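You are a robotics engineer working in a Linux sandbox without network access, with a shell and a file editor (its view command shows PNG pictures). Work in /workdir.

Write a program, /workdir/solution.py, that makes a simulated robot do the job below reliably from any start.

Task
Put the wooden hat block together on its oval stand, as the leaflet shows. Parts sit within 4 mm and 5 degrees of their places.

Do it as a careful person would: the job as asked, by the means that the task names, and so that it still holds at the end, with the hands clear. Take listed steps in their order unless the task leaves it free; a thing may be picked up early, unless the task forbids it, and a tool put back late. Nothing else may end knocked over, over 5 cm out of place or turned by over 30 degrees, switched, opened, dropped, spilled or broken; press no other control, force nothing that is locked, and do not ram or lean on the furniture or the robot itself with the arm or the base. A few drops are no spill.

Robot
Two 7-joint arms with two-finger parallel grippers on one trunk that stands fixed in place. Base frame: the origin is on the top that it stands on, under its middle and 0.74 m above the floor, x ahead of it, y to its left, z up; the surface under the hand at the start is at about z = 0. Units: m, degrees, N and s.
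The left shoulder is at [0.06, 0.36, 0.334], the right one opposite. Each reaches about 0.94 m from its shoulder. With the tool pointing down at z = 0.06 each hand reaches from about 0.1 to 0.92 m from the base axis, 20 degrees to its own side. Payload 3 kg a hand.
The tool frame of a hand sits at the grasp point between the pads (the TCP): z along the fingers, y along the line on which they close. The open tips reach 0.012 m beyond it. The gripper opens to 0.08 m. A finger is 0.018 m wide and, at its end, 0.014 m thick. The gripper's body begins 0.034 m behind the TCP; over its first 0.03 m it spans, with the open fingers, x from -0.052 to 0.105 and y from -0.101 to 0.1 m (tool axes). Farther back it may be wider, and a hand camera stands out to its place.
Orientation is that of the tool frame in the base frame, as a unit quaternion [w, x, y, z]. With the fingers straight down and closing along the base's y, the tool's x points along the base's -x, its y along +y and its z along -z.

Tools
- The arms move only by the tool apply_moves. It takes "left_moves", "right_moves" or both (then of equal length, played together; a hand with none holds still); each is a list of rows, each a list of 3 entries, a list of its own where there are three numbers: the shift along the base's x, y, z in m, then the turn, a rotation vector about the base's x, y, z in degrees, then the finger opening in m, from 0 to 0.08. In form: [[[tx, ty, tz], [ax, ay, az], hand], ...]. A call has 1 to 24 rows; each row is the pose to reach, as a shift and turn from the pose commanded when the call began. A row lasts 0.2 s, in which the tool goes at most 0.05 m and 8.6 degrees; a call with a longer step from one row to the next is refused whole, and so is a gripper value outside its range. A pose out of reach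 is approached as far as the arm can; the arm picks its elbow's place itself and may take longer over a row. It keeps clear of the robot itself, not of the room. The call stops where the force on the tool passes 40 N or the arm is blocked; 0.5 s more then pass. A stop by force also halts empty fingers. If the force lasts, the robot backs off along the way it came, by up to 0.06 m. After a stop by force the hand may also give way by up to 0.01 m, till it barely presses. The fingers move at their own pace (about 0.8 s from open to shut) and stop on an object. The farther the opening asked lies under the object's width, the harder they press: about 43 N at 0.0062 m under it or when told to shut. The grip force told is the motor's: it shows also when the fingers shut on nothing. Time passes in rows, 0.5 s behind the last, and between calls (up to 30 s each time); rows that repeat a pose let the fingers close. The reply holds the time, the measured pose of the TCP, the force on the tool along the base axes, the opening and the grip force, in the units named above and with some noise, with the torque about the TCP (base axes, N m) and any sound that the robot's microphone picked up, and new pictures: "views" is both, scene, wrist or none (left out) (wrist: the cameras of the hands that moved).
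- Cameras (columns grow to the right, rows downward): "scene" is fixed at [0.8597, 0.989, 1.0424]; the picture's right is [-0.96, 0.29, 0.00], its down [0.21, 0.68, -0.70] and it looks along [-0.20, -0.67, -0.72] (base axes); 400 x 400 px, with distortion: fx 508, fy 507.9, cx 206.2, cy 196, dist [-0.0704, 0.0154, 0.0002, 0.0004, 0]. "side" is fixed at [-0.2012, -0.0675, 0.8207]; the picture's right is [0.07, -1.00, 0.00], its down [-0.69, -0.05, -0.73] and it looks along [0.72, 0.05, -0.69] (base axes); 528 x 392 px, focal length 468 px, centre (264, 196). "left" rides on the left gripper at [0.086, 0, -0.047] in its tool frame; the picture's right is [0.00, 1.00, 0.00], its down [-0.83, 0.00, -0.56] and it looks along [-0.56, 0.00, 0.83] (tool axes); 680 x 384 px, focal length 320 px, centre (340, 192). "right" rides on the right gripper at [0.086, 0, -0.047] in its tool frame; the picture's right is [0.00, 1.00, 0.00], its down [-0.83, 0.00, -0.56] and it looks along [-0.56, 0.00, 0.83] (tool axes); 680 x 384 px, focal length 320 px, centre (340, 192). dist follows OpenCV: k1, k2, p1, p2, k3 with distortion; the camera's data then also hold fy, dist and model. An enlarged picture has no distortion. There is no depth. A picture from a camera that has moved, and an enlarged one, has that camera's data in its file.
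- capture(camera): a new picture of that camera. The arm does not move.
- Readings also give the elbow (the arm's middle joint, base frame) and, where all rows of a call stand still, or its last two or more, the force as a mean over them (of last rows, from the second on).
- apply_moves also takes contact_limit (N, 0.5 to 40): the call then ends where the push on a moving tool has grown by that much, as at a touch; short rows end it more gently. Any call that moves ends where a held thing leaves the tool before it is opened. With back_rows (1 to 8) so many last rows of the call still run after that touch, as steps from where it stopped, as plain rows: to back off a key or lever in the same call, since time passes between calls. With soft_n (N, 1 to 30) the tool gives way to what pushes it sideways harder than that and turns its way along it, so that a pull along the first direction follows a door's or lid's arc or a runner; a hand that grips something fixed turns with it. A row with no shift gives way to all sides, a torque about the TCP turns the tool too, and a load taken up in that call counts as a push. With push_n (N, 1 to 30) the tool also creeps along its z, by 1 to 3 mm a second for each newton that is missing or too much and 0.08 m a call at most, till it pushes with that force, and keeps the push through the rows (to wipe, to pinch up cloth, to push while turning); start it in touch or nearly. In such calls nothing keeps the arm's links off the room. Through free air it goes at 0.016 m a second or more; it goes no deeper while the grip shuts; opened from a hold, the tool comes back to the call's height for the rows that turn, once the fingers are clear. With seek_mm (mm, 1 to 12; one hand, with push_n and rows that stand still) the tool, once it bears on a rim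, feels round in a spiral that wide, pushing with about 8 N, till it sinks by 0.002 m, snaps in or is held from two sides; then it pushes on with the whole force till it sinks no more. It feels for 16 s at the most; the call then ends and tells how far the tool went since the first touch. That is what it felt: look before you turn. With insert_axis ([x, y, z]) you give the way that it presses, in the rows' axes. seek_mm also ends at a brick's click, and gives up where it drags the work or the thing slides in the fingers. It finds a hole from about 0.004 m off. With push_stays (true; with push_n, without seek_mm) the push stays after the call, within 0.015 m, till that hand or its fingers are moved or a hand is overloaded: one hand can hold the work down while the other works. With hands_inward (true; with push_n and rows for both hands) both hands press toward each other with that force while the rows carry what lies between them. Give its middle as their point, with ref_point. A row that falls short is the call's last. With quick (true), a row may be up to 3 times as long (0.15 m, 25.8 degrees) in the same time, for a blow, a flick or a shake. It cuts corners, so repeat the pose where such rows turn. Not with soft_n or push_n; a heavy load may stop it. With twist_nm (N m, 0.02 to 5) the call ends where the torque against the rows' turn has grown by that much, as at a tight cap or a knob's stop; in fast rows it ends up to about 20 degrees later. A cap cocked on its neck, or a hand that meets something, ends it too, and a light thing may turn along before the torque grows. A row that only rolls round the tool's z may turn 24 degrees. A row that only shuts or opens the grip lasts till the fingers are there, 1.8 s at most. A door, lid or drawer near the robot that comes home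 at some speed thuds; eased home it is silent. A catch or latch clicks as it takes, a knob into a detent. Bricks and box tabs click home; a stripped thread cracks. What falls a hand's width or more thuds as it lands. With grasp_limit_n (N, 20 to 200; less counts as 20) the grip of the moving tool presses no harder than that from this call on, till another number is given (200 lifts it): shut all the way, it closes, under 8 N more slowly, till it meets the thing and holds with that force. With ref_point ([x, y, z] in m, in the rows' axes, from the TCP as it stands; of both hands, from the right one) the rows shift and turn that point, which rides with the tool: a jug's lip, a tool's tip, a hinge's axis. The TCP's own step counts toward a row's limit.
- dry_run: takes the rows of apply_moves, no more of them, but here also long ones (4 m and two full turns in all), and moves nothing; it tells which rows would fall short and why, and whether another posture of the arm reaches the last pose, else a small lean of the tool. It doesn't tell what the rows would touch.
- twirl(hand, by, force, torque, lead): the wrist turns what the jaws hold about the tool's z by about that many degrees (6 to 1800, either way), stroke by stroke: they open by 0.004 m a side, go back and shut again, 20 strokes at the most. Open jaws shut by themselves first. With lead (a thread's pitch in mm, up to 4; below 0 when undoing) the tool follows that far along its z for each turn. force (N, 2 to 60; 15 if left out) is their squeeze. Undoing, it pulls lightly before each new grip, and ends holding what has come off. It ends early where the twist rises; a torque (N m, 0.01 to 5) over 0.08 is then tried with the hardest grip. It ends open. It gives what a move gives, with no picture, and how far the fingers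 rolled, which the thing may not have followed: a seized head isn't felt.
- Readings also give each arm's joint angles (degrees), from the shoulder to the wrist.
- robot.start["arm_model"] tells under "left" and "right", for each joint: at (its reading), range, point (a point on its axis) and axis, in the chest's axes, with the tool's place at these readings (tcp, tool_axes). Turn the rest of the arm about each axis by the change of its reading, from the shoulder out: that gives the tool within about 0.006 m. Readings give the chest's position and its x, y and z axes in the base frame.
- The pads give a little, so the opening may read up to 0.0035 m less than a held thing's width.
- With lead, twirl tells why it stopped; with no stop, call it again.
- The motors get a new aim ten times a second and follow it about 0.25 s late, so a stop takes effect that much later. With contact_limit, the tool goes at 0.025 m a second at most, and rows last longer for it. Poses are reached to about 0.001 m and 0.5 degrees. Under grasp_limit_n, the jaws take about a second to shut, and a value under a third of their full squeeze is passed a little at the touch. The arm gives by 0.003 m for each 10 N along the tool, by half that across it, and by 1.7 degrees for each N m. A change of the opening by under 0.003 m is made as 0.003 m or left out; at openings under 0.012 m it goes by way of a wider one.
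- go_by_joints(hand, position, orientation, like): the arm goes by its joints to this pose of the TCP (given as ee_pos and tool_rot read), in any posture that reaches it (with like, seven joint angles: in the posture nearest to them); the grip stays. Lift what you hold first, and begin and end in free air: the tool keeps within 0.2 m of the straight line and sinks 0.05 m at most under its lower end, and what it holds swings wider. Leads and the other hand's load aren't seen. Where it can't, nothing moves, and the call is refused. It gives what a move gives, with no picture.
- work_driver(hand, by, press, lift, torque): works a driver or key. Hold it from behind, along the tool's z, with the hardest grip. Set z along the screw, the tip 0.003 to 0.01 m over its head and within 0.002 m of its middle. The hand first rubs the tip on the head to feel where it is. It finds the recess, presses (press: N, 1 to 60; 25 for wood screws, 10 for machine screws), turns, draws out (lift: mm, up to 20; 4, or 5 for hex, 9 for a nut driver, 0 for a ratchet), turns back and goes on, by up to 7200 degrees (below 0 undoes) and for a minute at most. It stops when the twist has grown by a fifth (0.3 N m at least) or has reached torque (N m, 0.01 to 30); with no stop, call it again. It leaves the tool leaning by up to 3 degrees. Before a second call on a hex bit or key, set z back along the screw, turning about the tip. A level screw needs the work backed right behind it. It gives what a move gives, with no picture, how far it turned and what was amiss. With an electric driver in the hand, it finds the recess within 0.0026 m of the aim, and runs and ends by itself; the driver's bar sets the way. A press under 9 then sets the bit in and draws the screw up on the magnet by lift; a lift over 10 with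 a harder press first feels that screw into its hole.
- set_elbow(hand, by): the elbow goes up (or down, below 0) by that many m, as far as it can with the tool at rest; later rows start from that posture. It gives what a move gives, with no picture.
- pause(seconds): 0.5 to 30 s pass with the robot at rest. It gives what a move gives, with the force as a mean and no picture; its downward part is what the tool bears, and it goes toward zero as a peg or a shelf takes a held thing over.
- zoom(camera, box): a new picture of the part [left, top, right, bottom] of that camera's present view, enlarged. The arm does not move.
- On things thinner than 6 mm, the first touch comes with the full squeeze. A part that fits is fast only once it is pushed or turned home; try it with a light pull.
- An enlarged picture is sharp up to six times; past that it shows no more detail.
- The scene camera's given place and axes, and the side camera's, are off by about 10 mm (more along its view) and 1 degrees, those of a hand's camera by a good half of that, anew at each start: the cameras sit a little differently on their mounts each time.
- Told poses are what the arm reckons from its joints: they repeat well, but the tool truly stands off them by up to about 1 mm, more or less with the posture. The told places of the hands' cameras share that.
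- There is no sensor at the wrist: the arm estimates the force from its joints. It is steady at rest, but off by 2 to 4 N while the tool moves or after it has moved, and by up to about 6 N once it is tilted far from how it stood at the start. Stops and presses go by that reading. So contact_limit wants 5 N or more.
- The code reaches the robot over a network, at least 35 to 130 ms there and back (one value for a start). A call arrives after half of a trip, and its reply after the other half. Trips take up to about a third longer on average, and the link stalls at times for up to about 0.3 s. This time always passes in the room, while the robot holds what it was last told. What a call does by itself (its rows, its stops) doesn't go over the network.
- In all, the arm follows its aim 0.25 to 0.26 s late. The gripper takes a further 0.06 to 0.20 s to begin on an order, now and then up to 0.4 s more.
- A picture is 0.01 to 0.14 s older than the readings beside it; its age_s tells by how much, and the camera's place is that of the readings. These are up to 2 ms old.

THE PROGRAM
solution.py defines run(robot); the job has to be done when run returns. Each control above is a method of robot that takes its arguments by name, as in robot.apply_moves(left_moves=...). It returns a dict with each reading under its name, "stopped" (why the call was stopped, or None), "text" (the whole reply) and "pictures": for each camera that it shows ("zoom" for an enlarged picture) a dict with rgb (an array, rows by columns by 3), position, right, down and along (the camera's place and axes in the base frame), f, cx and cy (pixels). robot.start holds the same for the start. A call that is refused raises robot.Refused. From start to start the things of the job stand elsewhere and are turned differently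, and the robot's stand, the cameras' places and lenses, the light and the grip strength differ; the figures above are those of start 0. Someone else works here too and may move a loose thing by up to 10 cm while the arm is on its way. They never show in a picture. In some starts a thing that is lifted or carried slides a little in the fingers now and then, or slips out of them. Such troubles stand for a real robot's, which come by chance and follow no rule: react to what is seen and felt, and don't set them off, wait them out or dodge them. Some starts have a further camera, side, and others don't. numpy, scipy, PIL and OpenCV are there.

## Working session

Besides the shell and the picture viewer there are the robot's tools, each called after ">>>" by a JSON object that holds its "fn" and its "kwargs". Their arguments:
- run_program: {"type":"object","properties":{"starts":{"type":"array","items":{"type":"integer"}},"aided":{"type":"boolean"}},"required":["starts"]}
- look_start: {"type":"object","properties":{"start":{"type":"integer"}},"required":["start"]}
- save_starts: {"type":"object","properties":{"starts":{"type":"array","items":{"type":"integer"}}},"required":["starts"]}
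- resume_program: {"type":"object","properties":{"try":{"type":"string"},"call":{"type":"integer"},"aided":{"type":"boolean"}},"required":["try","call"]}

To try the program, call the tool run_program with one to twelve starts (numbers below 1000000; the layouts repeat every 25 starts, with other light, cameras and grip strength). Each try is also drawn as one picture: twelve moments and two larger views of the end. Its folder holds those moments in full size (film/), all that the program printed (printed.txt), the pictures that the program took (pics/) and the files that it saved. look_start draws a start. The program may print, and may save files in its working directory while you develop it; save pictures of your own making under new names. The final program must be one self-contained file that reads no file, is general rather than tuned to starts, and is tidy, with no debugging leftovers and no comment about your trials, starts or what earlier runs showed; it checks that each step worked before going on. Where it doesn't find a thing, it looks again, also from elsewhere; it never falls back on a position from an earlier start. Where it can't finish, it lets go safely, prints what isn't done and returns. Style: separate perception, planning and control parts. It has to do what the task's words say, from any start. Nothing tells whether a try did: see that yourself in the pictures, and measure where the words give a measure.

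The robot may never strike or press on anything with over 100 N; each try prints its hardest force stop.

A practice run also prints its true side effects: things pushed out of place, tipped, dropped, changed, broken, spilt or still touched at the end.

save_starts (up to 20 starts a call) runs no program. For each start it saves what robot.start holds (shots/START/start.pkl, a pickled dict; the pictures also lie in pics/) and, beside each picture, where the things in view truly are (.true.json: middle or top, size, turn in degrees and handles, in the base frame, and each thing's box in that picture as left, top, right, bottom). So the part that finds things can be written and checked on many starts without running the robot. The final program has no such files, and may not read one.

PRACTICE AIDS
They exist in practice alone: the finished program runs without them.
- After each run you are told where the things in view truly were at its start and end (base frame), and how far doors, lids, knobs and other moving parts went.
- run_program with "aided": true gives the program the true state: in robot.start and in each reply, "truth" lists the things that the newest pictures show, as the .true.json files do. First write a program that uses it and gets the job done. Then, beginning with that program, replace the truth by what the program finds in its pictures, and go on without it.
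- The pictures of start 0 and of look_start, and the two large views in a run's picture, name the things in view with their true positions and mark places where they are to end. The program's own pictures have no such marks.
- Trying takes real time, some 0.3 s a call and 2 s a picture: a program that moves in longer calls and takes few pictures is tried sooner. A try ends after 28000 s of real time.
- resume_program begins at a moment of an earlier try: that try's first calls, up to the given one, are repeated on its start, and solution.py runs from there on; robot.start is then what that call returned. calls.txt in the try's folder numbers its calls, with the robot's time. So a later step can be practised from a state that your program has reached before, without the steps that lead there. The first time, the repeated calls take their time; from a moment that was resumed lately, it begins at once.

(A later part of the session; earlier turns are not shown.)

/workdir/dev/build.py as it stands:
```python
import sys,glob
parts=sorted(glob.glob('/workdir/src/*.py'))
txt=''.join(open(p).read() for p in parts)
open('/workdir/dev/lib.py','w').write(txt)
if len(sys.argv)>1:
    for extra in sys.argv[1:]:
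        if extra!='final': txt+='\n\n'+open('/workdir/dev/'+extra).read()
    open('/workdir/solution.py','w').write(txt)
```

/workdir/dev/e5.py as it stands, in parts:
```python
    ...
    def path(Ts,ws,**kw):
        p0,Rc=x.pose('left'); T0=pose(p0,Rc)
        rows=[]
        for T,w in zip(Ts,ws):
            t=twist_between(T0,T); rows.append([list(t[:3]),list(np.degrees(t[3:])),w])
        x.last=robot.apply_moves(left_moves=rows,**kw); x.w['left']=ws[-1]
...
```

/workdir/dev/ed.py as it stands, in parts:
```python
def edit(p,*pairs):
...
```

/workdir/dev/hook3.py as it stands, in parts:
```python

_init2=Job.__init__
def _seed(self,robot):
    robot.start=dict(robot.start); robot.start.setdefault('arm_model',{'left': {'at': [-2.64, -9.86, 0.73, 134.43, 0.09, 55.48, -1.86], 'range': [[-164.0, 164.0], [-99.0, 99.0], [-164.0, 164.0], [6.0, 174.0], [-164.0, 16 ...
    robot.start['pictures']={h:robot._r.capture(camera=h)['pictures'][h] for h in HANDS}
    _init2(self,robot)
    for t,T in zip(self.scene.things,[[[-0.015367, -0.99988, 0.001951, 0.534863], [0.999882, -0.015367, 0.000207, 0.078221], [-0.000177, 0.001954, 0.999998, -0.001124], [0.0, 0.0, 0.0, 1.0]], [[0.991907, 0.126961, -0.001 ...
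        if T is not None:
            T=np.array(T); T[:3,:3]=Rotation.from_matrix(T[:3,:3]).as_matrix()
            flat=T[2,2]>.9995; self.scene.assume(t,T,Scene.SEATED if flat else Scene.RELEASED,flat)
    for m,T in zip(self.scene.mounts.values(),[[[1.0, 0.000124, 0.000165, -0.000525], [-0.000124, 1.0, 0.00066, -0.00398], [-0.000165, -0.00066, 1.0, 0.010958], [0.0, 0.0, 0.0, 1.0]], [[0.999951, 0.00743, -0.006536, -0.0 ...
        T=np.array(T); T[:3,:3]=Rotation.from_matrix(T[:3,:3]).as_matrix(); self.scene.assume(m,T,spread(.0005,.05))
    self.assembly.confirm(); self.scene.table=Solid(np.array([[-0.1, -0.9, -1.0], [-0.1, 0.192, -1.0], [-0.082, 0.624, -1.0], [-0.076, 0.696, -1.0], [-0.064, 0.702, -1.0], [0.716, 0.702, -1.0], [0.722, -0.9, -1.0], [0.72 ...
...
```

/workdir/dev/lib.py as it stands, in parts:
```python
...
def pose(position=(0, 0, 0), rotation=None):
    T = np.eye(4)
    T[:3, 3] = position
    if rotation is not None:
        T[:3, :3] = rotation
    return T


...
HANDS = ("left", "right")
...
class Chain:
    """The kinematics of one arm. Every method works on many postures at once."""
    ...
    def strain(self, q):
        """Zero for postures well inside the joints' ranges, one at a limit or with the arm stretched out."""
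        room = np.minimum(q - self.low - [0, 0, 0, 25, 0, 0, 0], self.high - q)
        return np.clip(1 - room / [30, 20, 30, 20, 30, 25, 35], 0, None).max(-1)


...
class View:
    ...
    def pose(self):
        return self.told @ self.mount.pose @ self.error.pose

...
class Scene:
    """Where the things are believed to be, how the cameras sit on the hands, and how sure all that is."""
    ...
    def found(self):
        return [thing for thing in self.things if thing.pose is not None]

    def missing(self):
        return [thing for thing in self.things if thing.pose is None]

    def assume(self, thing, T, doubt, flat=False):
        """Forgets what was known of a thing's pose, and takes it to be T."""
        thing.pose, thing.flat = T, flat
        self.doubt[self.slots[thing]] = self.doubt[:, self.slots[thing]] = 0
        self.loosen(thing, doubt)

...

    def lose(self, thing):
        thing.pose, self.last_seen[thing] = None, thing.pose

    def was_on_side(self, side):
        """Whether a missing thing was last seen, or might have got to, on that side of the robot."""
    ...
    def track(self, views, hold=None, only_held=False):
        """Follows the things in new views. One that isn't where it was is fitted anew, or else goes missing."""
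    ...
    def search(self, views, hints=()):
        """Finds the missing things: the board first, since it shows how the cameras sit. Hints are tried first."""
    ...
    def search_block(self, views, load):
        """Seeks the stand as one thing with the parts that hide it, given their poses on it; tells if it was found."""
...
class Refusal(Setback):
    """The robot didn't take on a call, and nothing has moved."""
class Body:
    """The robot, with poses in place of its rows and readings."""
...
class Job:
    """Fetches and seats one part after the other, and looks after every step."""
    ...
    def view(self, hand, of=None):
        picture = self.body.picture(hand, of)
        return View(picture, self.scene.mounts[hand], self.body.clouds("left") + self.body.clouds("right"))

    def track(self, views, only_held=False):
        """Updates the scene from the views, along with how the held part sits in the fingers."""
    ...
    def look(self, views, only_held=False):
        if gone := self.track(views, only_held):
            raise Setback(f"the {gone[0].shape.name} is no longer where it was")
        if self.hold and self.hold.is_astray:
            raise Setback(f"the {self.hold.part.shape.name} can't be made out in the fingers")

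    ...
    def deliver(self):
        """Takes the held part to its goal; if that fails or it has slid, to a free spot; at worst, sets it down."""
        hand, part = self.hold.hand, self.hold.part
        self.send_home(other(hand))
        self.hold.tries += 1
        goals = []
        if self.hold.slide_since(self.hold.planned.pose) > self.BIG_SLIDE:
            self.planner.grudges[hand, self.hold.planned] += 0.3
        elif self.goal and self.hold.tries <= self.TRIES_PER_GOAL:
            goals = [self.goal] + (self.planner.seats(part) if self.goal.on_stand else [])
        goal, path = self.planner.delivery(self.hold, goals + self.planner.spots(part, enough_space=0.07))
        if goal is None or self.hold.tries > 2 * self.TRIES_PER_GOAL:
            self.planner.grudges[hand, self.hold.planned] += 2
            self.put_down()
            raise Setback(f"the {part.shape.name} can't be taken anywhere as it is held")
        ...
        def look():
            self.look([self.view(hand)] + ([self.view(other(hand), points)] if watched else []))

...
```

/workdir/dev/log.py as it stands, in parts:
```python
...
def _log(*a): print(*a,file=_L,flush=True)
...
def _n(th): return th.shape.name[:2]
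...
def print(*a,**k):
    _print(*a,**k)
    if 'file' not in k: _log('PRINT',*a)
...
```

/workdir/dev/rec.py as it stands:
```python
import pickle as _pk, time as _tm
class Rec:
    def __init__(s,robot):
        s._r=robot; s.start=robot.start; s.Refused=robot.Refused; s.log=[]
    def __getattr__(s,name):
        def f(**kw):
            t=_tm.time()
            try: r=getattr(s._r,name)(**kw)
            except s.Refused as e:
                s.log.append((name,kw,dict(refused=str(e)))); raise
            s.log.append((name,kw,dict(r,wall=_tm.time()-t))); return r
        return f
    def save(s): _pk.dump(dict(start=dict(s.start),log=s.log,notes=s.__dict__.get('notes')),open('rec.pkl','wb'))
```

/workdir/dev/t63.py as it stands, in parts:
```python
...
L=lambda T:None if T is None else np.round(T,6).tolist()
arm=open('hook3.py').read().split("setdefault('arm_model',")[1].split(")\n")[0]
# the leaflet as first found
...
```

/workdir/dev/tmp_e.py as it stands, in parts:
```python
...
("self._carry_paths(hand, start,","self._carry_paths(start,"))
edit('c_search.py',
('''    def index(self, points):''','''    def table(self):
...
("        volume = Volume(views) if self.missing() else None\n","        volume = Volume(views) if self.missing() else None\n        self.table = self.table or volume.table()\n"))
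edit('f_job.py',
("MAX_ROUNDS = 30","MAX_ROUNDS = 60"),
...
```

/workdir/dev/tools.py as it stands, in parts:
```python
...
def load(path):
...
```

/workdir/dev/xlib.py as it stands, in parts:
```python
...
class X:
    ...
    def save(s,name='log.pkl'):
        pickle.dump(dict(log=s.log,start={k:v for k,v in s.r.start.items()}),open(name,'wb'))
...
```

```bash
cd /workdir/runs/061_start132; python - <<'E'
import json,glob
from PIL import Image,ImageDraw
fs=['285_left','289_left','299_left','308_left','328_left','329_zoom']
W=Image.new('RGB',(680*3,384*2))
for i,f in enumerate(fs):
    j=json.load(open('pics/'+f+'.json')); print(f,j['position'],j['along'])
    x=Image.open('pics/'+f+'.png').convert('RGB'); x.thumbnail((680,384)); ImageDraw.Draw(x).text((5,5),f,fill='red')
    W.paste(x,(680*(i%3),384*(i//3)))
W.save('/workdir/dev/m118b.png')
E
cd /workdir; grep -h -A22 "TIP" runs/05[456]*/log.txt | grep -c "TIP"; grep -l TIP runs/05[1456]*/log.txt runs/04[6-9]*/log.txt runs/050*/log.txt | while read f; do echo $f $(grep STROKE $f | awk '{print ($0 ~ /TIP/) ? ($0 ~ / FD /?"TIPf":"TIPc") : "p"}' | tr '\n' ' '); done
```

```text
285_left [0.5585, 0.6217, 0.5199] [-0.1367, -0.4468, -0.8841]
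289_left [0.1146, 0.513, 0.2974] [0.3933, -0.1653, -0.9044]
299_left [0.4197, 0.4608, 0.5408] [0.3439, -0.0715, -0.9362]
308_left [0.2423, 0.608, 0.2011] [-0.1101, -0.9226, -0.3697]
328_left [0.3725, 0.5621, 0.1133] [-0.0059, -0.9275, -0.3739]
329_zoom [0.5325, 0.1971, 0.2705] [-0.4069, 0.708, -0.5773]
2
runs/055_start101/log.txt p p p p p p p p p TIPc
runs/056_start108/log.txt p p p p p p p p p TIPc
runs/049_start49/log.txt p p p p p p p p p p TIPc TIPc
runs/050_start83/log.txt p p p p p p p p p TIPc
```

View /workdir/dev/m118b.png

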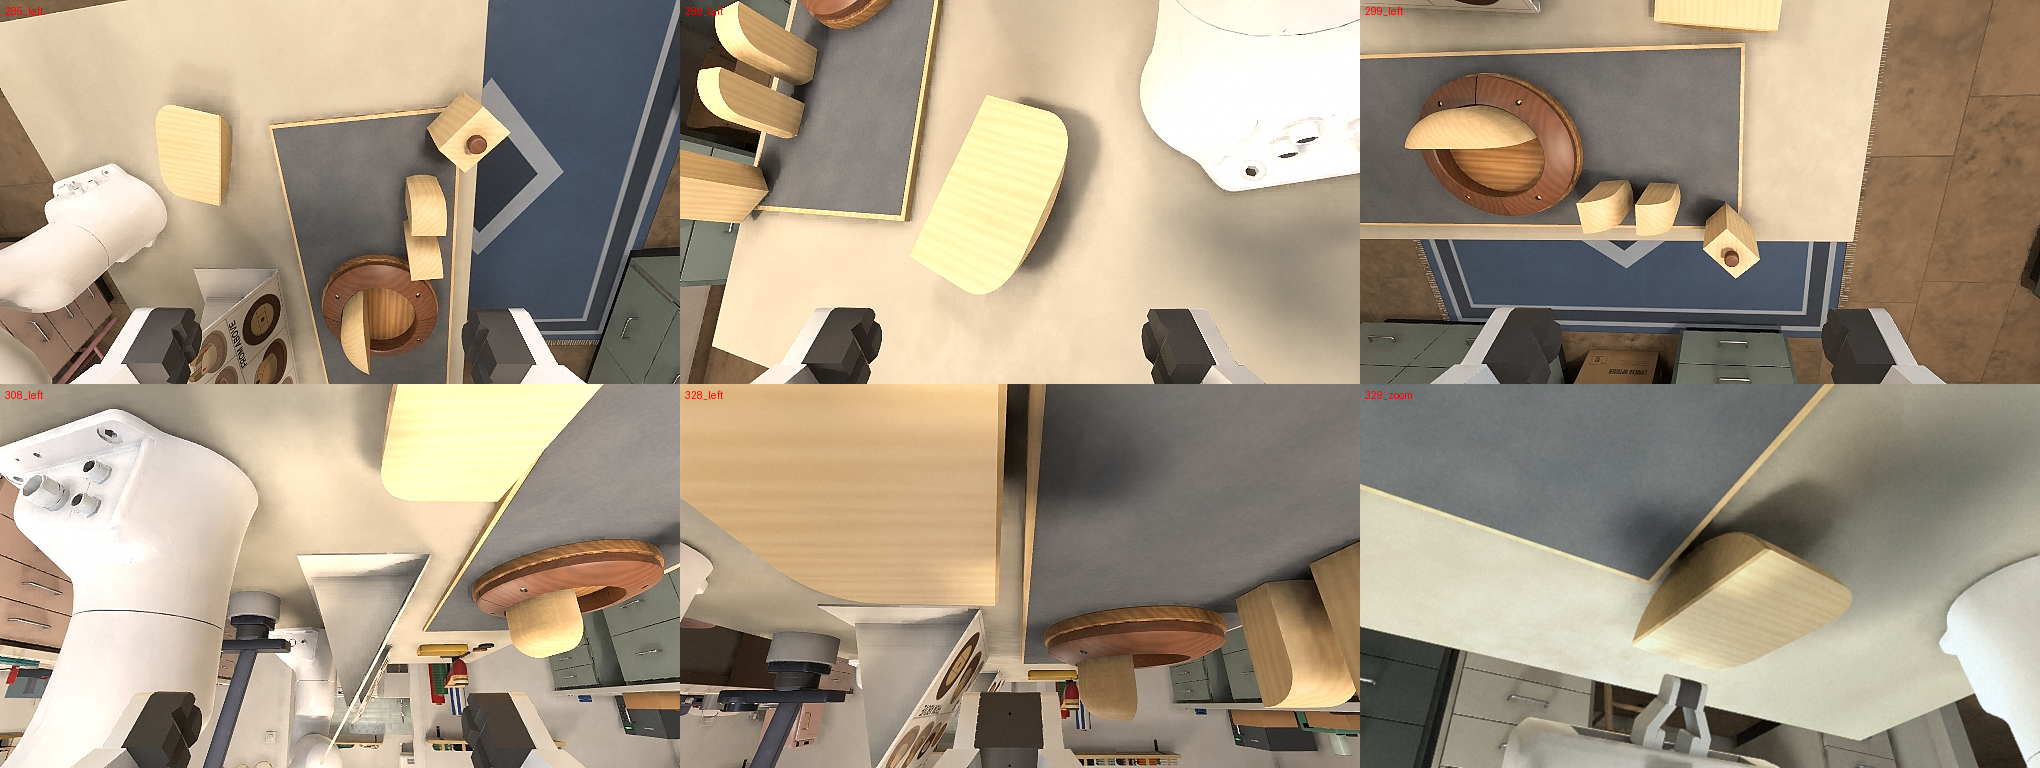

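```bash
cd /workdir/dev; export OMP_NUM_THREADS=1 OPENBLAS_NUM_THREADS=1; python - <<'E'
from ed import edit
edit('c_search.py',('''    def lose(self, thing):
        thing.pose, self.last_seen[thing] = None, thing.pose
''','''    def lose(self, thing):
        if thing.pose is not None:
            thing.pose, self.last_seen[thing] = None, thing.pose
'''))
edit('f_job.py',('''        self.hold.tries += 1
        goals = []
''','''        if self.hold.tries:
            self.look([self.view(hand)], only_held=True)
        self.hold.tries += 1
        goals = []
'''))
arm=open('hook3.py').read().split("setdefault('arm_model',")[1].split(")\n")[0]
open('hook6.py','w').write(f'''
_init2=Job.__init__
def _seed(self,robot):
    robot.start=dict(robot.start); robot.start.setdefault('arm_model',{arm})
    robot.start['pictures']={{h:robot._r.capture(camera=h)['pictures'][h] for h in HANDS}}
    _init2(self,robot)
Job.__init__=_seed
''')
open('fuzz.py','w').write('''
import os as _os
_rng=np.random.default_rng(int.from_bytes(_os.urandom(4),'little'))
_t2=Scene.track
def _ft(self,views,hold=None,only=False):
    _t2(self,views,hold,only)
    if not only and _rng.random()<0.06:
        c=[t for t in self.found() if not (hold and hold.part is t)]
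        if c and len(views)<4:
            for t in _rng.choice(c,min(len(c),_rng.integers(1,4)),replace=False): _log('FUZZ lose',_n(t)); self.lose(t)
    if hold and _rng.random()<0.02: _log('FUZZ astray'); hold.is_astray=True
Scene.track=_ft
_s2=Scene.search; _skipped=[False]
def _fs(self,views,hints=()):
    _skipped[0]=not _skipped[0] and len(views)<=8 and _rng.random()<0.15
    if _skipped[0]: _log('FUZZ no search')
    else: _s2(self,views,hints)
Scene.search=_fs
_c2=Body.call
def _fc(self,control,**k):
    if _rng.random()<0.012: _log('FUZZ refused',control); raise Refusal(control+' FUZZ refused')
    return _c2(self,control,**k)
Body.call=_fc
''')
E
python build.py rec.py log.py hook6.py; python - <<'E'
import sys; sys.path.insert(0,'/workdir/dev')
from lib import *
import ast
arm=ast.literal_eval(open('/workdir/dev/hook3.py').read().split("setdefault('arm_model',")[1].split(")\n")[0])
c=Chain(arm['left'],pose([0,0,.334])); print(c.strain(np.empty((0,7))), np.argsort([]+0.5*c.strain(np.empty((0,7)))))
s=Scene(); s.search([]); print(len(s.missing()))
s.assume(s.board,pose([.5,0,0]),s.FLAT,True); s.assume(s.stand,pose([.5,0,.011]),s.FLAT,True); s.track([]); s.search([]); print(len(s.missing()), s.search_block([],{s.parts[0]:pose([.066,0,.016])}))
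E
```

```text
[] []
10
8 False
```

>>> {"fn": "resume_program", "kwargs": {"try": "061_start132", "call": 293}}

```text
start 132: the program ran to its end; ended at 894 s after 38 calls; force stops 0; side effects: none; picture: runs/062_start132/film.png
truly, at the start (base frame, m): oval block stand middle [0.531, 0.085, 0.03], turned 90.0 degrees; brim half middle [0.529, -0.124, 0.026], turned -90.0 degrees; brim half middle [0.595, -0.327, 0.026], turned 91.0 degrees; long crown piece middle [0.388, 0.349, 0.063], turned 60.0 degrees; long crown piece middle [0.518, 0.36, 0.063], turned 88.0 degrees; short crown piece middle [0.618, 0.274, 0.063], turned 94.0 degrees; short crown piece middle [0.623, 0.359, 0.063], turned 87.0 degrees; key piece middle [0.678, 0.474, 0.073], turned -136.0 degrees; hat board middle [0.531, 0.085, 0.006], turned 90.0 degrees; leaflet middle [0.215, -0.018, 0.133], turned 86.0 degrees
truly, at the end (base frame, m): oval block stand middle [0.531, 0.085, 0.03], turned 90.0 degrees; brim half middle [0.531, 0.018, 0.042], turned -90.0 degrees; brim half middle [0.532, 0.152, 0.042], turned 89.0 degrees; long crown piece middle [0.317, 0.46, 0.025], turned 85.0 degrees; long crown piece middle [0.481, 0.085, 0.079], turned 89.0 degrees; short crown piece middle [0.618, 0.274, 0.063], turned 94.0 degrees; short crown piece middle [0.623, 0.359, 0.063], turned 87.0 degrees; key piece middle [0.678, 0.474, 0.073], turned -136.0 degrees; yellow scrap tray middle [0.48, -0.655, 0.013], turned 90.0 degrees
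Not done: can't find the stand. Not in place: brim half, brim half, long crown piece, long crown piece, short crown piece, short crown piece, key piece
```

```bash
cd /workdir/dev; export OMP_NUM_THREADS=1 OPENBLAS_NUM_THREADS=1; grep search ../runs/062_start132/log.txt; sed 's/^    _init2(self,robot)$/    _init2(self,robot)\n    self.scene.search(self.tour("left",False)+self.tour("right",False))\n    self.scene.assume(self.scene.stand,pose((.531,.085,BOARD_TOP))@turn(Z,89.6),spread(.001,.03,rise=.0003,spin=.7),True); self.assembly.confirm()/' hook6.py > hook7.py; tail -5 hook7.py | cut -c1-200; python build.py rec.py log.py hook7.py
```

```text
search 8v 19s missing ['st', 'br']
search 16v 15s missing ['st']
    robot.start['pictures']={h:robot._r.capture(camera=h)['pictures'][h] for h in HANDS}
    _init2(self,robot)
    self.scene.search(self.tour("left",False)+self.tour("right",False))
    self.scene.assume(self.scene.stand,pose((.531,.085,BOARD_TOP))@turn(Z,89.6),spread(.001,.03,rise=.0003,spin=.7),True); self.assembly.confirm()
Job.__init__=_seed
```

>>> {"fn": "resume_program", "kwargs": {"try": "061_start132", "call": 293}}

```text
start 132: the program ran to its end; ended at 843 s after 20 calls; force stops 0; side effects: none; picture: runs/063_start132/film.png
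truly, at the start (base frame, m): oval block stand middle [0.531, 0.085, 0.03], turned 90.0 degrees; brim half middle [0.529, -0.124, 0.026], turned -90.0 degrees; brim half middle [0.595, -0.327, 0.026], turned 91.0 degrees; long crown piece middle [0.388, 0.349, 0.063], turned 60.0 degrees; long crown piece middle [0.518, 0.36, 0.063], turned 88.0 degrees; short crown piece middle [0.618, 0.274, 0.063], turned 94.0 degrees; short crown piece middle [0.623, 0.359, 0.063], turned 87.0 degrees; key piece middle [0.678, 0.474, 0.073], turned -136.0 degrees; hat board middle [0.531, 0.085, 0.006], turned 90.0 degrees; leaflet middle [0.215, -0.018, 0.133], turned 86.0 degrees
truly, at the end (base frame, m): oval block stand middle [0.531, 0.085, 0.03], turned 90.0 degrees; brim half middle [0.531, 0.018, 0.042], turned -90.0 degrees; brim half middle [0.532, 0.152, 0.042], turned 89.0 degrees; long crown piece middle [0.317, 0.46, 0.025], turned 85.0 degrees; long crown piece middle [0.481, 0.085, 0.079], turned 89.0 degrees; short crown piece middle [0.618, 0.274, 0.063], turned 94.0 degrees; short crown piece middle [0.623, 0.359, 0.063], turned 87.0 degrees; key piece middle [0.678, 0.474, 0.073], turned -136.0 degrees; yellow scrap tray middle [0.48, -0.655, 0.013], turned 90.0 degrees
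Traceback (most recent call last):
  File "solution.py", line 2577, in run
    try: _run(robot)
         ~~~~^^^^^^^
  File "solution.py", line 2505, in run
    job = Job(robot)
  File "solution.py", line 2592, in _seed
    self.scene.search(self.tour("left",False)+self.tour("right",False))
    ~~~~~~~~~~~~~~~~~^^^^^^^^^^^^^^^^^^^^^^^^^^^^^^^^^^^^^^^^^^^^^^^^^^
  File "solution.py", line 2537, in g
    t=_tm.time(); r=f(self,*a,**k); after(self,r,_tm.time()-t,*a,**k); return r
                                    ~~~~~^^^^^^^^^^^^^^^^^^^^^^^^^^^^
TypeError: <lambda>() missing 1 required positional argument: 'h'
```

```bash
cd /workdir/dev; export OMP_NUM_THREADS=1 OPENBLAS_NUM_THREADS=1; sed -i 's/self.tour("right",False))/self.tour("right",False),())/' hook7.py; python build.py rec.py log.py hook7.py
```

```text
(no output)
```

>>> {"fn": "resume_program", "kwargs": {"try": "061_start132", "call": 293}}

```text
start 132: the program ran to its end; ended at 1138 s after 196 calls; force stops 0; side effects: none; picture: runs/064_start132/film.png
truly, at the start (base frame, m): oval block stand middle [0.531, 0.085, 0.03], turned 90.0 degrees; brim half middle [0.529, -0.124, 0.026], turned -90.0 degrees; brim half middle [0.595, -0.327, 0.026], turned 91.0 degrees; long crown piece middle [0.388, 0.349, 0.063], turned 60.0 degrees; long crown piece middle [0.518, 0.36, 0.063], turned 88.0 degrees; short crown piece middle [0.618, 0.274, 0.063], turned 94.0 degrees; short crown piece middle [0.623, 0.359, 0.063], turned 87.0 degrees; key piece middle [0.678, 0.474, 0.073], turned -136.0 degrees; hat board middle [0.531, 0.085, 0.006], turned 90.0 degrees; leaflet middle [0.215, -0.018, 0.133], turned 86.0 degrees
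truly, at the end (base frame, m): oval block stand middle [0.531, 0.085, 0.03], turned 90.0 degrees; brim half middle [0.531, 0.018, 0.042], turned -90.0 degrees; brim half middle [0.532, 0.152, 0.042], turned 89.0 degrees; long crown piece middle [0.582, 0.084, 0.079], turned -91.0 degrees; long crown piece middle [0.481, 0.085, 0.079], turned 89.0 degrees; short crown piece middle [0.531, 0.02, 0.079], turned -91.0 degrees; short crown piece middle [0.533, 0.148, 0.079], turned 89.0 degrees; key piece middle [0.531, 0.083, 0.089], turned -91.0 degrees; yellow scrap tray middle [0.48, -0.655, 0.013], turned 90.0 degrees
The hat block is put together.
```

```bash
cd /workdir/dev; export OMP_NUM_THREADS=1 OPENBLAS_NUM_THREADS=1; grep -E "STROKE|PRINT" ../runs/064_start132/log.txt; python build.py rec.py log.py fuzz.py
```

```text
STROKE 15s [0.319, 0.46, 0.0] -5 CD left TIP [0.229, 0.467, 0.045] z[-0.0, -0.6, -0.8] => [0.387, 0.456, 0.06] 0
PRINT The hat block is put together.
```

>>> {"fn": "run_program", "kwargs": {"starts": [1,8,15,19,118,132]}}

```text
start 1: the program ran to its end; ended at 1381 s after 667 calls; force stops 0; side effects: none; picture: runs/065_start1/film.png
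truly, at the start (base frame, m): oval block stand middle [0.553, -0.012, 0.03], turned 4.0 degrees; brim half middle [0.584, -0.243, 0.026], turned -89.0 degrees; brim half middle [0.463, -0.424, 0.026], turned 74.0 degrees; long crown piece middle [0.319, 0.225, 0.025], turned 91.0 degrees; long crown piece middle [0.511, 0.26, 0.063], turned 89.0 degrees; short crown piece middle [0.611, 0.176, 0.063], turned 95.0 degrees; short crown piece middle [0.673, 0.254, 0.063], turned -62.0 degrees; key piece middle [0.588, 0.351, 0.073], turned -179.0 degrees; hat board middle [0.528, -0.015, 0.006], turned 91.0 degrees; leaflet middle [0.18, 0.066, 0.133], turned 90.0 degrees
truly, at the end (base frame, m): oval block stand middle [0.553, -0.012, 0.03], turned 4.0 degrees; brim half middle [0.487, -0.017, 0.042], turned -175.0 degrees; brim half middle [0.62, -0.007, 0.042], turned 4.0 degrees; long crown piece middle [0.558, -0.062, 0.079], turned -176.0 degrees; long crown piece middle [0.549, 0.039, 0.079], turned 5.0 degrees; short crown piece middle [0.617, -0.007, 0.079], turned 5.0 degrees; short crown piece middle [0.49, -0.017, 0.079], turned -176.0 degrees; key piece middle [0.554, -0.012, 0.089], turned -176.0 degrees
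Setback: zoom FUZZ refused
Setback: the brim half is no longer where it was
Setback: the brim half is no longer where it was
Setback: the right arm has no route to the brim half
Setback: capture FUZZ refused
Setback: the short crown piece is no longer where it was
Setback: zoom FUZZ refused
Setback: the long crown piece has moved
Setback: the right arm has no route to the long crown piece
Setback: the brim half is no longer where it was
Setback: the leaflet is no longer where it was
Setback: capture FUZZ refused
Setback: the brim half is no longer where it was
Setback: capture FUZZ refused
Setback: the board is no longer where it was
Setback: apply_moves FUZZ refused
Setback: the leaflet is no longer where it was
Setback: capture FUZZ refused
Setback: apply_moves FUZZ refused
Setback: the board is no longer where it was
Setback: the leaflet is no longer where it was
The hat block is put together.

start 8: the program ran to its end; ended at 1750 s after 782 calls; force stops 0; side effects: none; picture: runs/065_start8/film.png
truly, at the start (base frame, m): oval block stand middle [0.512, 0.073, 0.03], turned 89.0 degrees; brim half middle [0.507, -0.135, 0.026], turned -91.0 degrees; brim half middle [0.502, -0.33, 0.026], turned 64.0 degrees; long crown piece middle [0.277, 0.379, 0.025], turned 84.0 degrees; long crown piece middle [0.465, 0.392, 0.063], turned 69.0 degrees; short crown piece middle [0.602, 0.261, 0.063], turned 93.0 degrees; short crown piece middle [0.634, 0.349, 0.063], turned 62.0 degrees; key piece middle [0.591, 0.46, 0.073], turned -103.0 degrees; hat board middle [0.512, 0.073, 0.006], turned 89.0 degrees
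truly, at the end (base frame, m): oval block stand middle [0.529, 0.013, 0.03], turned 90.0 degrees; brim half middle [0.53, -0.055, 0.042], turned -90.0 degrees; brim half middle [0.529, 0.079, 0.042], turned 91.0 degrees; long crown piece middle [0.581, 0.012, 0.079], turned -90.0 degrees; long crown piece middle [0.48, 0.011, 0.079], turned 90.0 degrees; short crown piece middle [0.53, 0.075, 0.079], turned 90.0 degrees; short crown piece middle [0.53, -0.052, 0.079], turned -90.0 degrees; key piece middle [0.531, 0.011, 0.089], turned -90.0 degrees; yellow scrap tray middle [0.48, -0.655, 0.013], turned 90.0 degrees
Setback: the brim half can't be made out in the fingers
Setback: the board is no longer where it was
Setback: the brim half can't be made out in the fingers
Setback: capture FUZZ refused
Setback: the long crown piece can't be made out in the fingers
Setback: apply_moves FUZZ refused
Setback: apply_moves FUZZ refused
Setback: the long crown piece has moved
Setback: apply_moves FUZZ refused
Setback: apply_moves FUZZ refused
Setback: the long crown piece slid in the fingers
Setback: the long crown piece slipped out of the fingers
Setback: zoom FUZZ refused
Setback: apply_moves FUZZ refused
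Setback: the short crown piece is no longer where it was
Setback: the left arm has no route to the short crown piece
Setback: the left arm didn't arrive: stopped (left hand): the held thing left the tool; the commanded pose is now the measured one
Setback: the leaflet is no longer where it was
Setback: the short crown piece is no longer where it was
Setback: apply_moves FUZZ refused
Setback: zoom FUZZ refused
NOTE 660 the right wrist leant on something, up to 26 N
Setback: the right hand met something: stopped in row 6 (right hand): the arm was blocked (hand on something outside); the commanded pose is now the measured one
NOTE 661 the right wrist leant on something, up to 5 N
NOTE 664 the right wrist leant on something, up to 43 N
NOTE 665 the right wrist leant on something, up to 7 N
NOTE 666 the right wrist leant on something, up to 30 N
Setback: the right hand met something: stopped in row 3 (right hand): the arm was blocked (hand on something outside); the commanded pose is now the measured one
NOTE 667 the right wrist leant on something, up to 25 N
Setback: the brim half is no longer where it was
Setback: the board is no longer where it was
The hat block is put together.

start 15: the program ran to its end; ended at 712 s after 388 calls; force stops 0; side effects: none; picture: runs/065_start15/film.png
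truly, at the start (base frame, m): oval block stand middle [0.439, -0.007, 0.03], turned 133.0 degrees; brim half middle [0.581, -0.159, 0.026], turned -47.0 degrees; brim half middle [0.757, -0.267, 0.026], turned 114.0 degrees; long crown piece middle [0.164, 0.086, 0.063], turned -24.0 degrees; long crown piece middle [0.24, 0.184, 0.063], turned 131.0 degrees; short crown piece middle [0.412, 0.245, 0.063], turned -53.0 degrees; short crown piece middle [0.346, 0.292, 0.063], turned -98.0 degrees; key piece middle [0.267, 0.376, 0.073], turned -25.0 degrees; hat board middle [0.439, -0.007, 0.006], turned 133.0 degrees; yellow scrap tray middle [0.944, -0.548, 0.013], turned 135.0 degrees; black heel tip middle [1.025, -0.409, 0.005], turned 129.0 degrees
truly, at the end (base frame, m): oval block stand middle [0.439, -0.007, 0.03], turned 133.0 degrees; brim half middle [0.484, -0.056, 0.042], turned -47.0 degrees; brim half middle [0.393, 0.042, 0.042], turned 133.0 degrees; long crown piece middle [0.476, 0.028, 0.079], turned -47.0 degrees; long crown piece middle [0.401, -0.041, 0.079], turned 133.0 degrees; short crown piece middle [0.394, 0.04, 0.079], turned 134.0 degrees; short crown piece middle [0.481, -0.053, 0.079], turned -47.0 degrees; key piece middle [0.438, -0.006, 0.089], turned -46.0 degrees; leaflet middle [0.254, -0.298, 0.133], turned 137.0 degrees
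Setback: the brim half can't be made out in the fingers
Setback: the short crown piece is no longer where it was
Setback: the leaflet is no longer where it was
Setback: the key piece can't be made out in the fingers
The hat block is put together.

start 19: the program ran to its end; ended at 700 s after 392 calls; force stops 0; side effects: none; picture: runs/065_start19/film.png
truly, at the start (base frame, m): oval block stand middle [0.532, 0.07, 0.03], turned 91.0 degrees; brim half middle [0.535, -0.139, 0.026], turned -89.0 degrees; brim half middle [0.536, -0.265, 0.026], turned -89.0 degrees; long crown piece middle [0.393, 0.331, 0.063], turned 42.0 degrees; long crown piece middle [0.514, 0.345, 0.063], turned 89.0 degrees; short crown piece middle [0.648, 0.274, 0.063], turned -61.0 degrees; short crown piece middle [0.646, 0.357, 0.063], turned -101.0 degrees; key piece middle [0.586, 0.56, 0.025], turned -35.0 degrees; hat board middle [0.532, 0.07, 0.006], turned 91.0 degrees; leaflet middle [0.167, 0.002, 0.133], turned 89.0 degrees
truly, at the end (base frame, m): oval block stand middle [0.533, 0.07, 0.03], turned 91.0 degrees; brim half middle [0.532, 0.137, 0.042], turned 91.0 degrees; brim half middle [0.534, 0.003, 0.042], turned -89.0 degrees; long crown piece middle [0.482, 0.069, 0.079], turned 91.0 degrees; long crown piece middle [0.584, 0.07, 0.079], turned -89.0 degrees; short crown piece middle [0.534, 0.005, 0.079], turned -89.0 degrees; short crown piece middle [0.533, 0.133, 0.079], turned 91.0 degrees; key piece middle [0.534, 0.069, 0.089], turned -89.0 degrees; yellow scrap tray middle [0.48, -0.655, 0.013], turned 90.0 degrees
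Setback: the brim half can't be taken anywhere as it is held
Setback: the long crown piece is no longer where it was
Setback: apply_moves FUZZ refused
Setback: capture FUZZ refused
Setback: capture FUZZ refused
Setback: apply_moves FUZZ refused
Setback: the board is no longer where it was
Setback: apply_moves FUZZ refused
Setback: the leaflet is no longer where it was
Setback: the brim half is no longer where it was
The hat block is put together.

start 118: the program ran to its end; ended at 581 s after 292 calls; force stops 1, the hardest at 40 N; side effects: hat end0 on the floor; picture: runs/065_start118/film.png
truly, at the start (base frame, m): oval block stand middle [0.514, 0.078, 0.03], turned 89.0 degrees; brim half middle [0.511, -0.13, 0.026], turned -91.0 degrees; brim half middle [0.456, -0.298, 0.026], turned -90.0 degrees; long crown piece middle [0.382, 0.319, 0.063], turned 76.0 degrees; long crown piece middle [0.502, 0.353, 0.063], turned 87.0 degrees; short crown piece middle [0.601, 0.267, 0.063], turned 93.0 degrees; short crown piece middle [0.607, 0.352, 0.063], turned 86.0 degrees; key piece middle [0.604, 0.48, 0.073], turned -37.0 degrees; hat board middle [0.514, 0.078, 0.006], turned 89.0 degrees; leaflet middle [0.185, 0.02, 0.133], turned 85.0 degrees
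truly, at the end (base frame, m): oval block stand middle [0.514, 0.078, 0.03], turned 89.0 degrees; brim half middle [0.514, 0.145, 0.042], turned 89.0 degrees; brim half middle [0.513, 0.011, 0.042], turned -91.0 degrees; long crown piece middle [0.464, 0.08, 0.079], turned 90.0 degrees; long crown piece middle [0.564, 0.077, 0.079], turned -91.0 degrees; short crown piece middle [0.848, -0.004, -0.707], turned -119.0 degrees; short crown piece middle [0.514, 0.142, 0.079], turned 89.0 degrees; key piece middle [0.604, 0.48, 0.073], turned -37.0 degrees; yellow scrap tray middle [0.48, -0.655, 0.013], turned 90.0 degrees
Setback: the left hand met something: stopped in row 2 (left hand): the force on the tool passed its limit at 40 N (the readings are from after the stop); the commanded pose is now the measured one
Setback: the brim half slipped out of the fingers
Setback: the brim half slipped out of the fingers
Setback: the leaflet is no longer where it was
Setback: the short crown piece can't be made out in the fingers
Not done: can't find the short crown piece. Not in place: short crown piece, key piece

start 132: the program ran to its end; ended at 2096 s after 843 calls; force stops 0; side effects: none; picture: runs/065_start132/film.png
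truly, at the start (base frame, m): oval block stand middle [0.531, 0.085, 0.03], turned 90.0 degrees; brim half middle [0.529, -0.124, 0.026], turned -90.0 degrees; brim half middle [0.595, -0.327, 0.026], turned 91.0 degrees; long crown piece middle [0.388, 0.349, 0.063], turned 60.0 degrees; long crown piece middle [0.518, 0.36, 0.063], turned 88.0 degrees; short crown piece middle [0.618, 0.274, 0.063], turned 94.0 degrees; short crown piece middle [0.623, 0.359, 0.063], turned 87.0 degrees; key piece middle [0.678, 0.474, 0.073], turned -136.0 degrees; hat board middle [0.531, 0.085, 0.006], turned 90.0 degrees; leaflet middle [0.215, -0.018, 0.133], turned 86.0 degrees
truly, at the end (base frame, m): oval block stand middle [0.531, 0.085, 0.03], turned 90.0 degrees; brim half middle [0.531, 0.018, 0.042], turned -90.0 degrees; brim half middle [0.532, 0.151, 0.042], turned 89.0 degrees; long crown piece middle [0.582, 0.084, 0.079], turned -91.0 degrees; long crown piece middle [0.481, 0.086, 0.079], turned 89.0 degrees; short crown piece middle [0.532, 0.02, 0.079], turned -90.0 degrees; short crown piece middle [0.533, 0.148, 0.079], turned 89.0 degrees; key piece middle [0.531, 0.085, 0.089], turned -91.0 degrees; yellow scrap tray middle [0.48, -0.655, 0.013], turned 90.0 degrees
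Setback: apply_moves FUZZ refused
Setback: the long crown piece slipped out of the fingers
Setback: the board is no longer where it was
Setback: the short crown piece is no longer where it was
Setback: apply_moves FUZZ refused
Setback: capture FUZZ refused
Setback: apply_moves FUZZ refused
Setback: the long crown piece slid in the fingers
Setback: the long crown piece slipped out of the fingers
Setback: the brim half is no longer where it was
Setback: apply_moves FUZZ refused
Setback: the short crown piece slipped out of the fingers
Setback: the short crown piece can't be made out in the fingers
Setback: zoom FUZZ refused
The hat block is put together.
```

```bash
cd /workdir; ls; ls src dev; wc -l src/*; ls runs | tail -20
```

```text
dev
pics
runs
shots
solution.py
src
start0
v
dev:
arc.sh
build.py
c8
chk.py
e1.py
e2.py
e3.py
e4.py
e5.py
e6.py
e7.py
ed.py
fit1.py
fit2.py
fit3.py
ft.py
fuzz.py
hook1.py
hook2.py
hook3.py
hook4.py
hook5.py
hook6.py
hook7.py
kin0.py
lc.sh
lg.sh
lib.py
lib_old.py
log.py
m118.png
m118b.png
mem.py
mk8.py
mkhook.py
mkx.py
mont.py
o1.txt
o2.txt
pics.py
rec.py
sc1.py
shapes_fit.py
show.py
sol_016.py
solution_058.py
src_016
src_019
src_022
src_033
src_036
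src_037pre
src_038
src_039
src_041
src_046
src_047
src_050
src_051
src_054
src_058
st1.py
sum.py
t1.py
t10.py
t11.py
t12.py
t13.py
t14.py
t15.py
t16.py
t17.py
t18.py
t19.py
t2.py
t20.py
t21.py
t22.py
t23.py
t24.py
t25.py
t26.py
t27.py
t28.py
t29.py
t3.py
t30.py
t31.py
t32.py
t33.py
t34.py
t35.py
t36.py
t37.py
t38.py
t39.py
t4.py
t40.py
t41.py
t42.py
t43.py
t44.py
t45.py
t46.py
t47.py
t48.py
t49.py
t5.py
t50.py
t6.py
t60.py
t61.py
t62.py
t63.py
t7.py
t8.py
t9.py
t_kin.py
tmp_a.py
tmp_e.py
tools.py
x1.py
x2.py
x3.py
x4.py
x_sc.py
xlib.py

src:
a_geometry.py
b_models.py
c_perception.py
c_search.py
d_grasps.py
d_planning.py
d_righting.py
e_control.py
f_job.py
   149 src/a_geometry.py
   295 src/b_models.py
   190 src/c_perception.py
   390 src/c_search.py
   183 src/d_grasps.py
   505 src/d_planning.py
   296 src/d_righting.py
    86 src/e_control.py
   419 src/f_job.py
  2513 total
059_start118
060_start129
060_start130
061_start131
061_start132
061_start135
061_start136
061_start137
061_start138
061_start139
061_start140
062_start132
063_start132
064_start132
065_start1
065_start118
065_start132
065_start15
065_start19
065_start8
```

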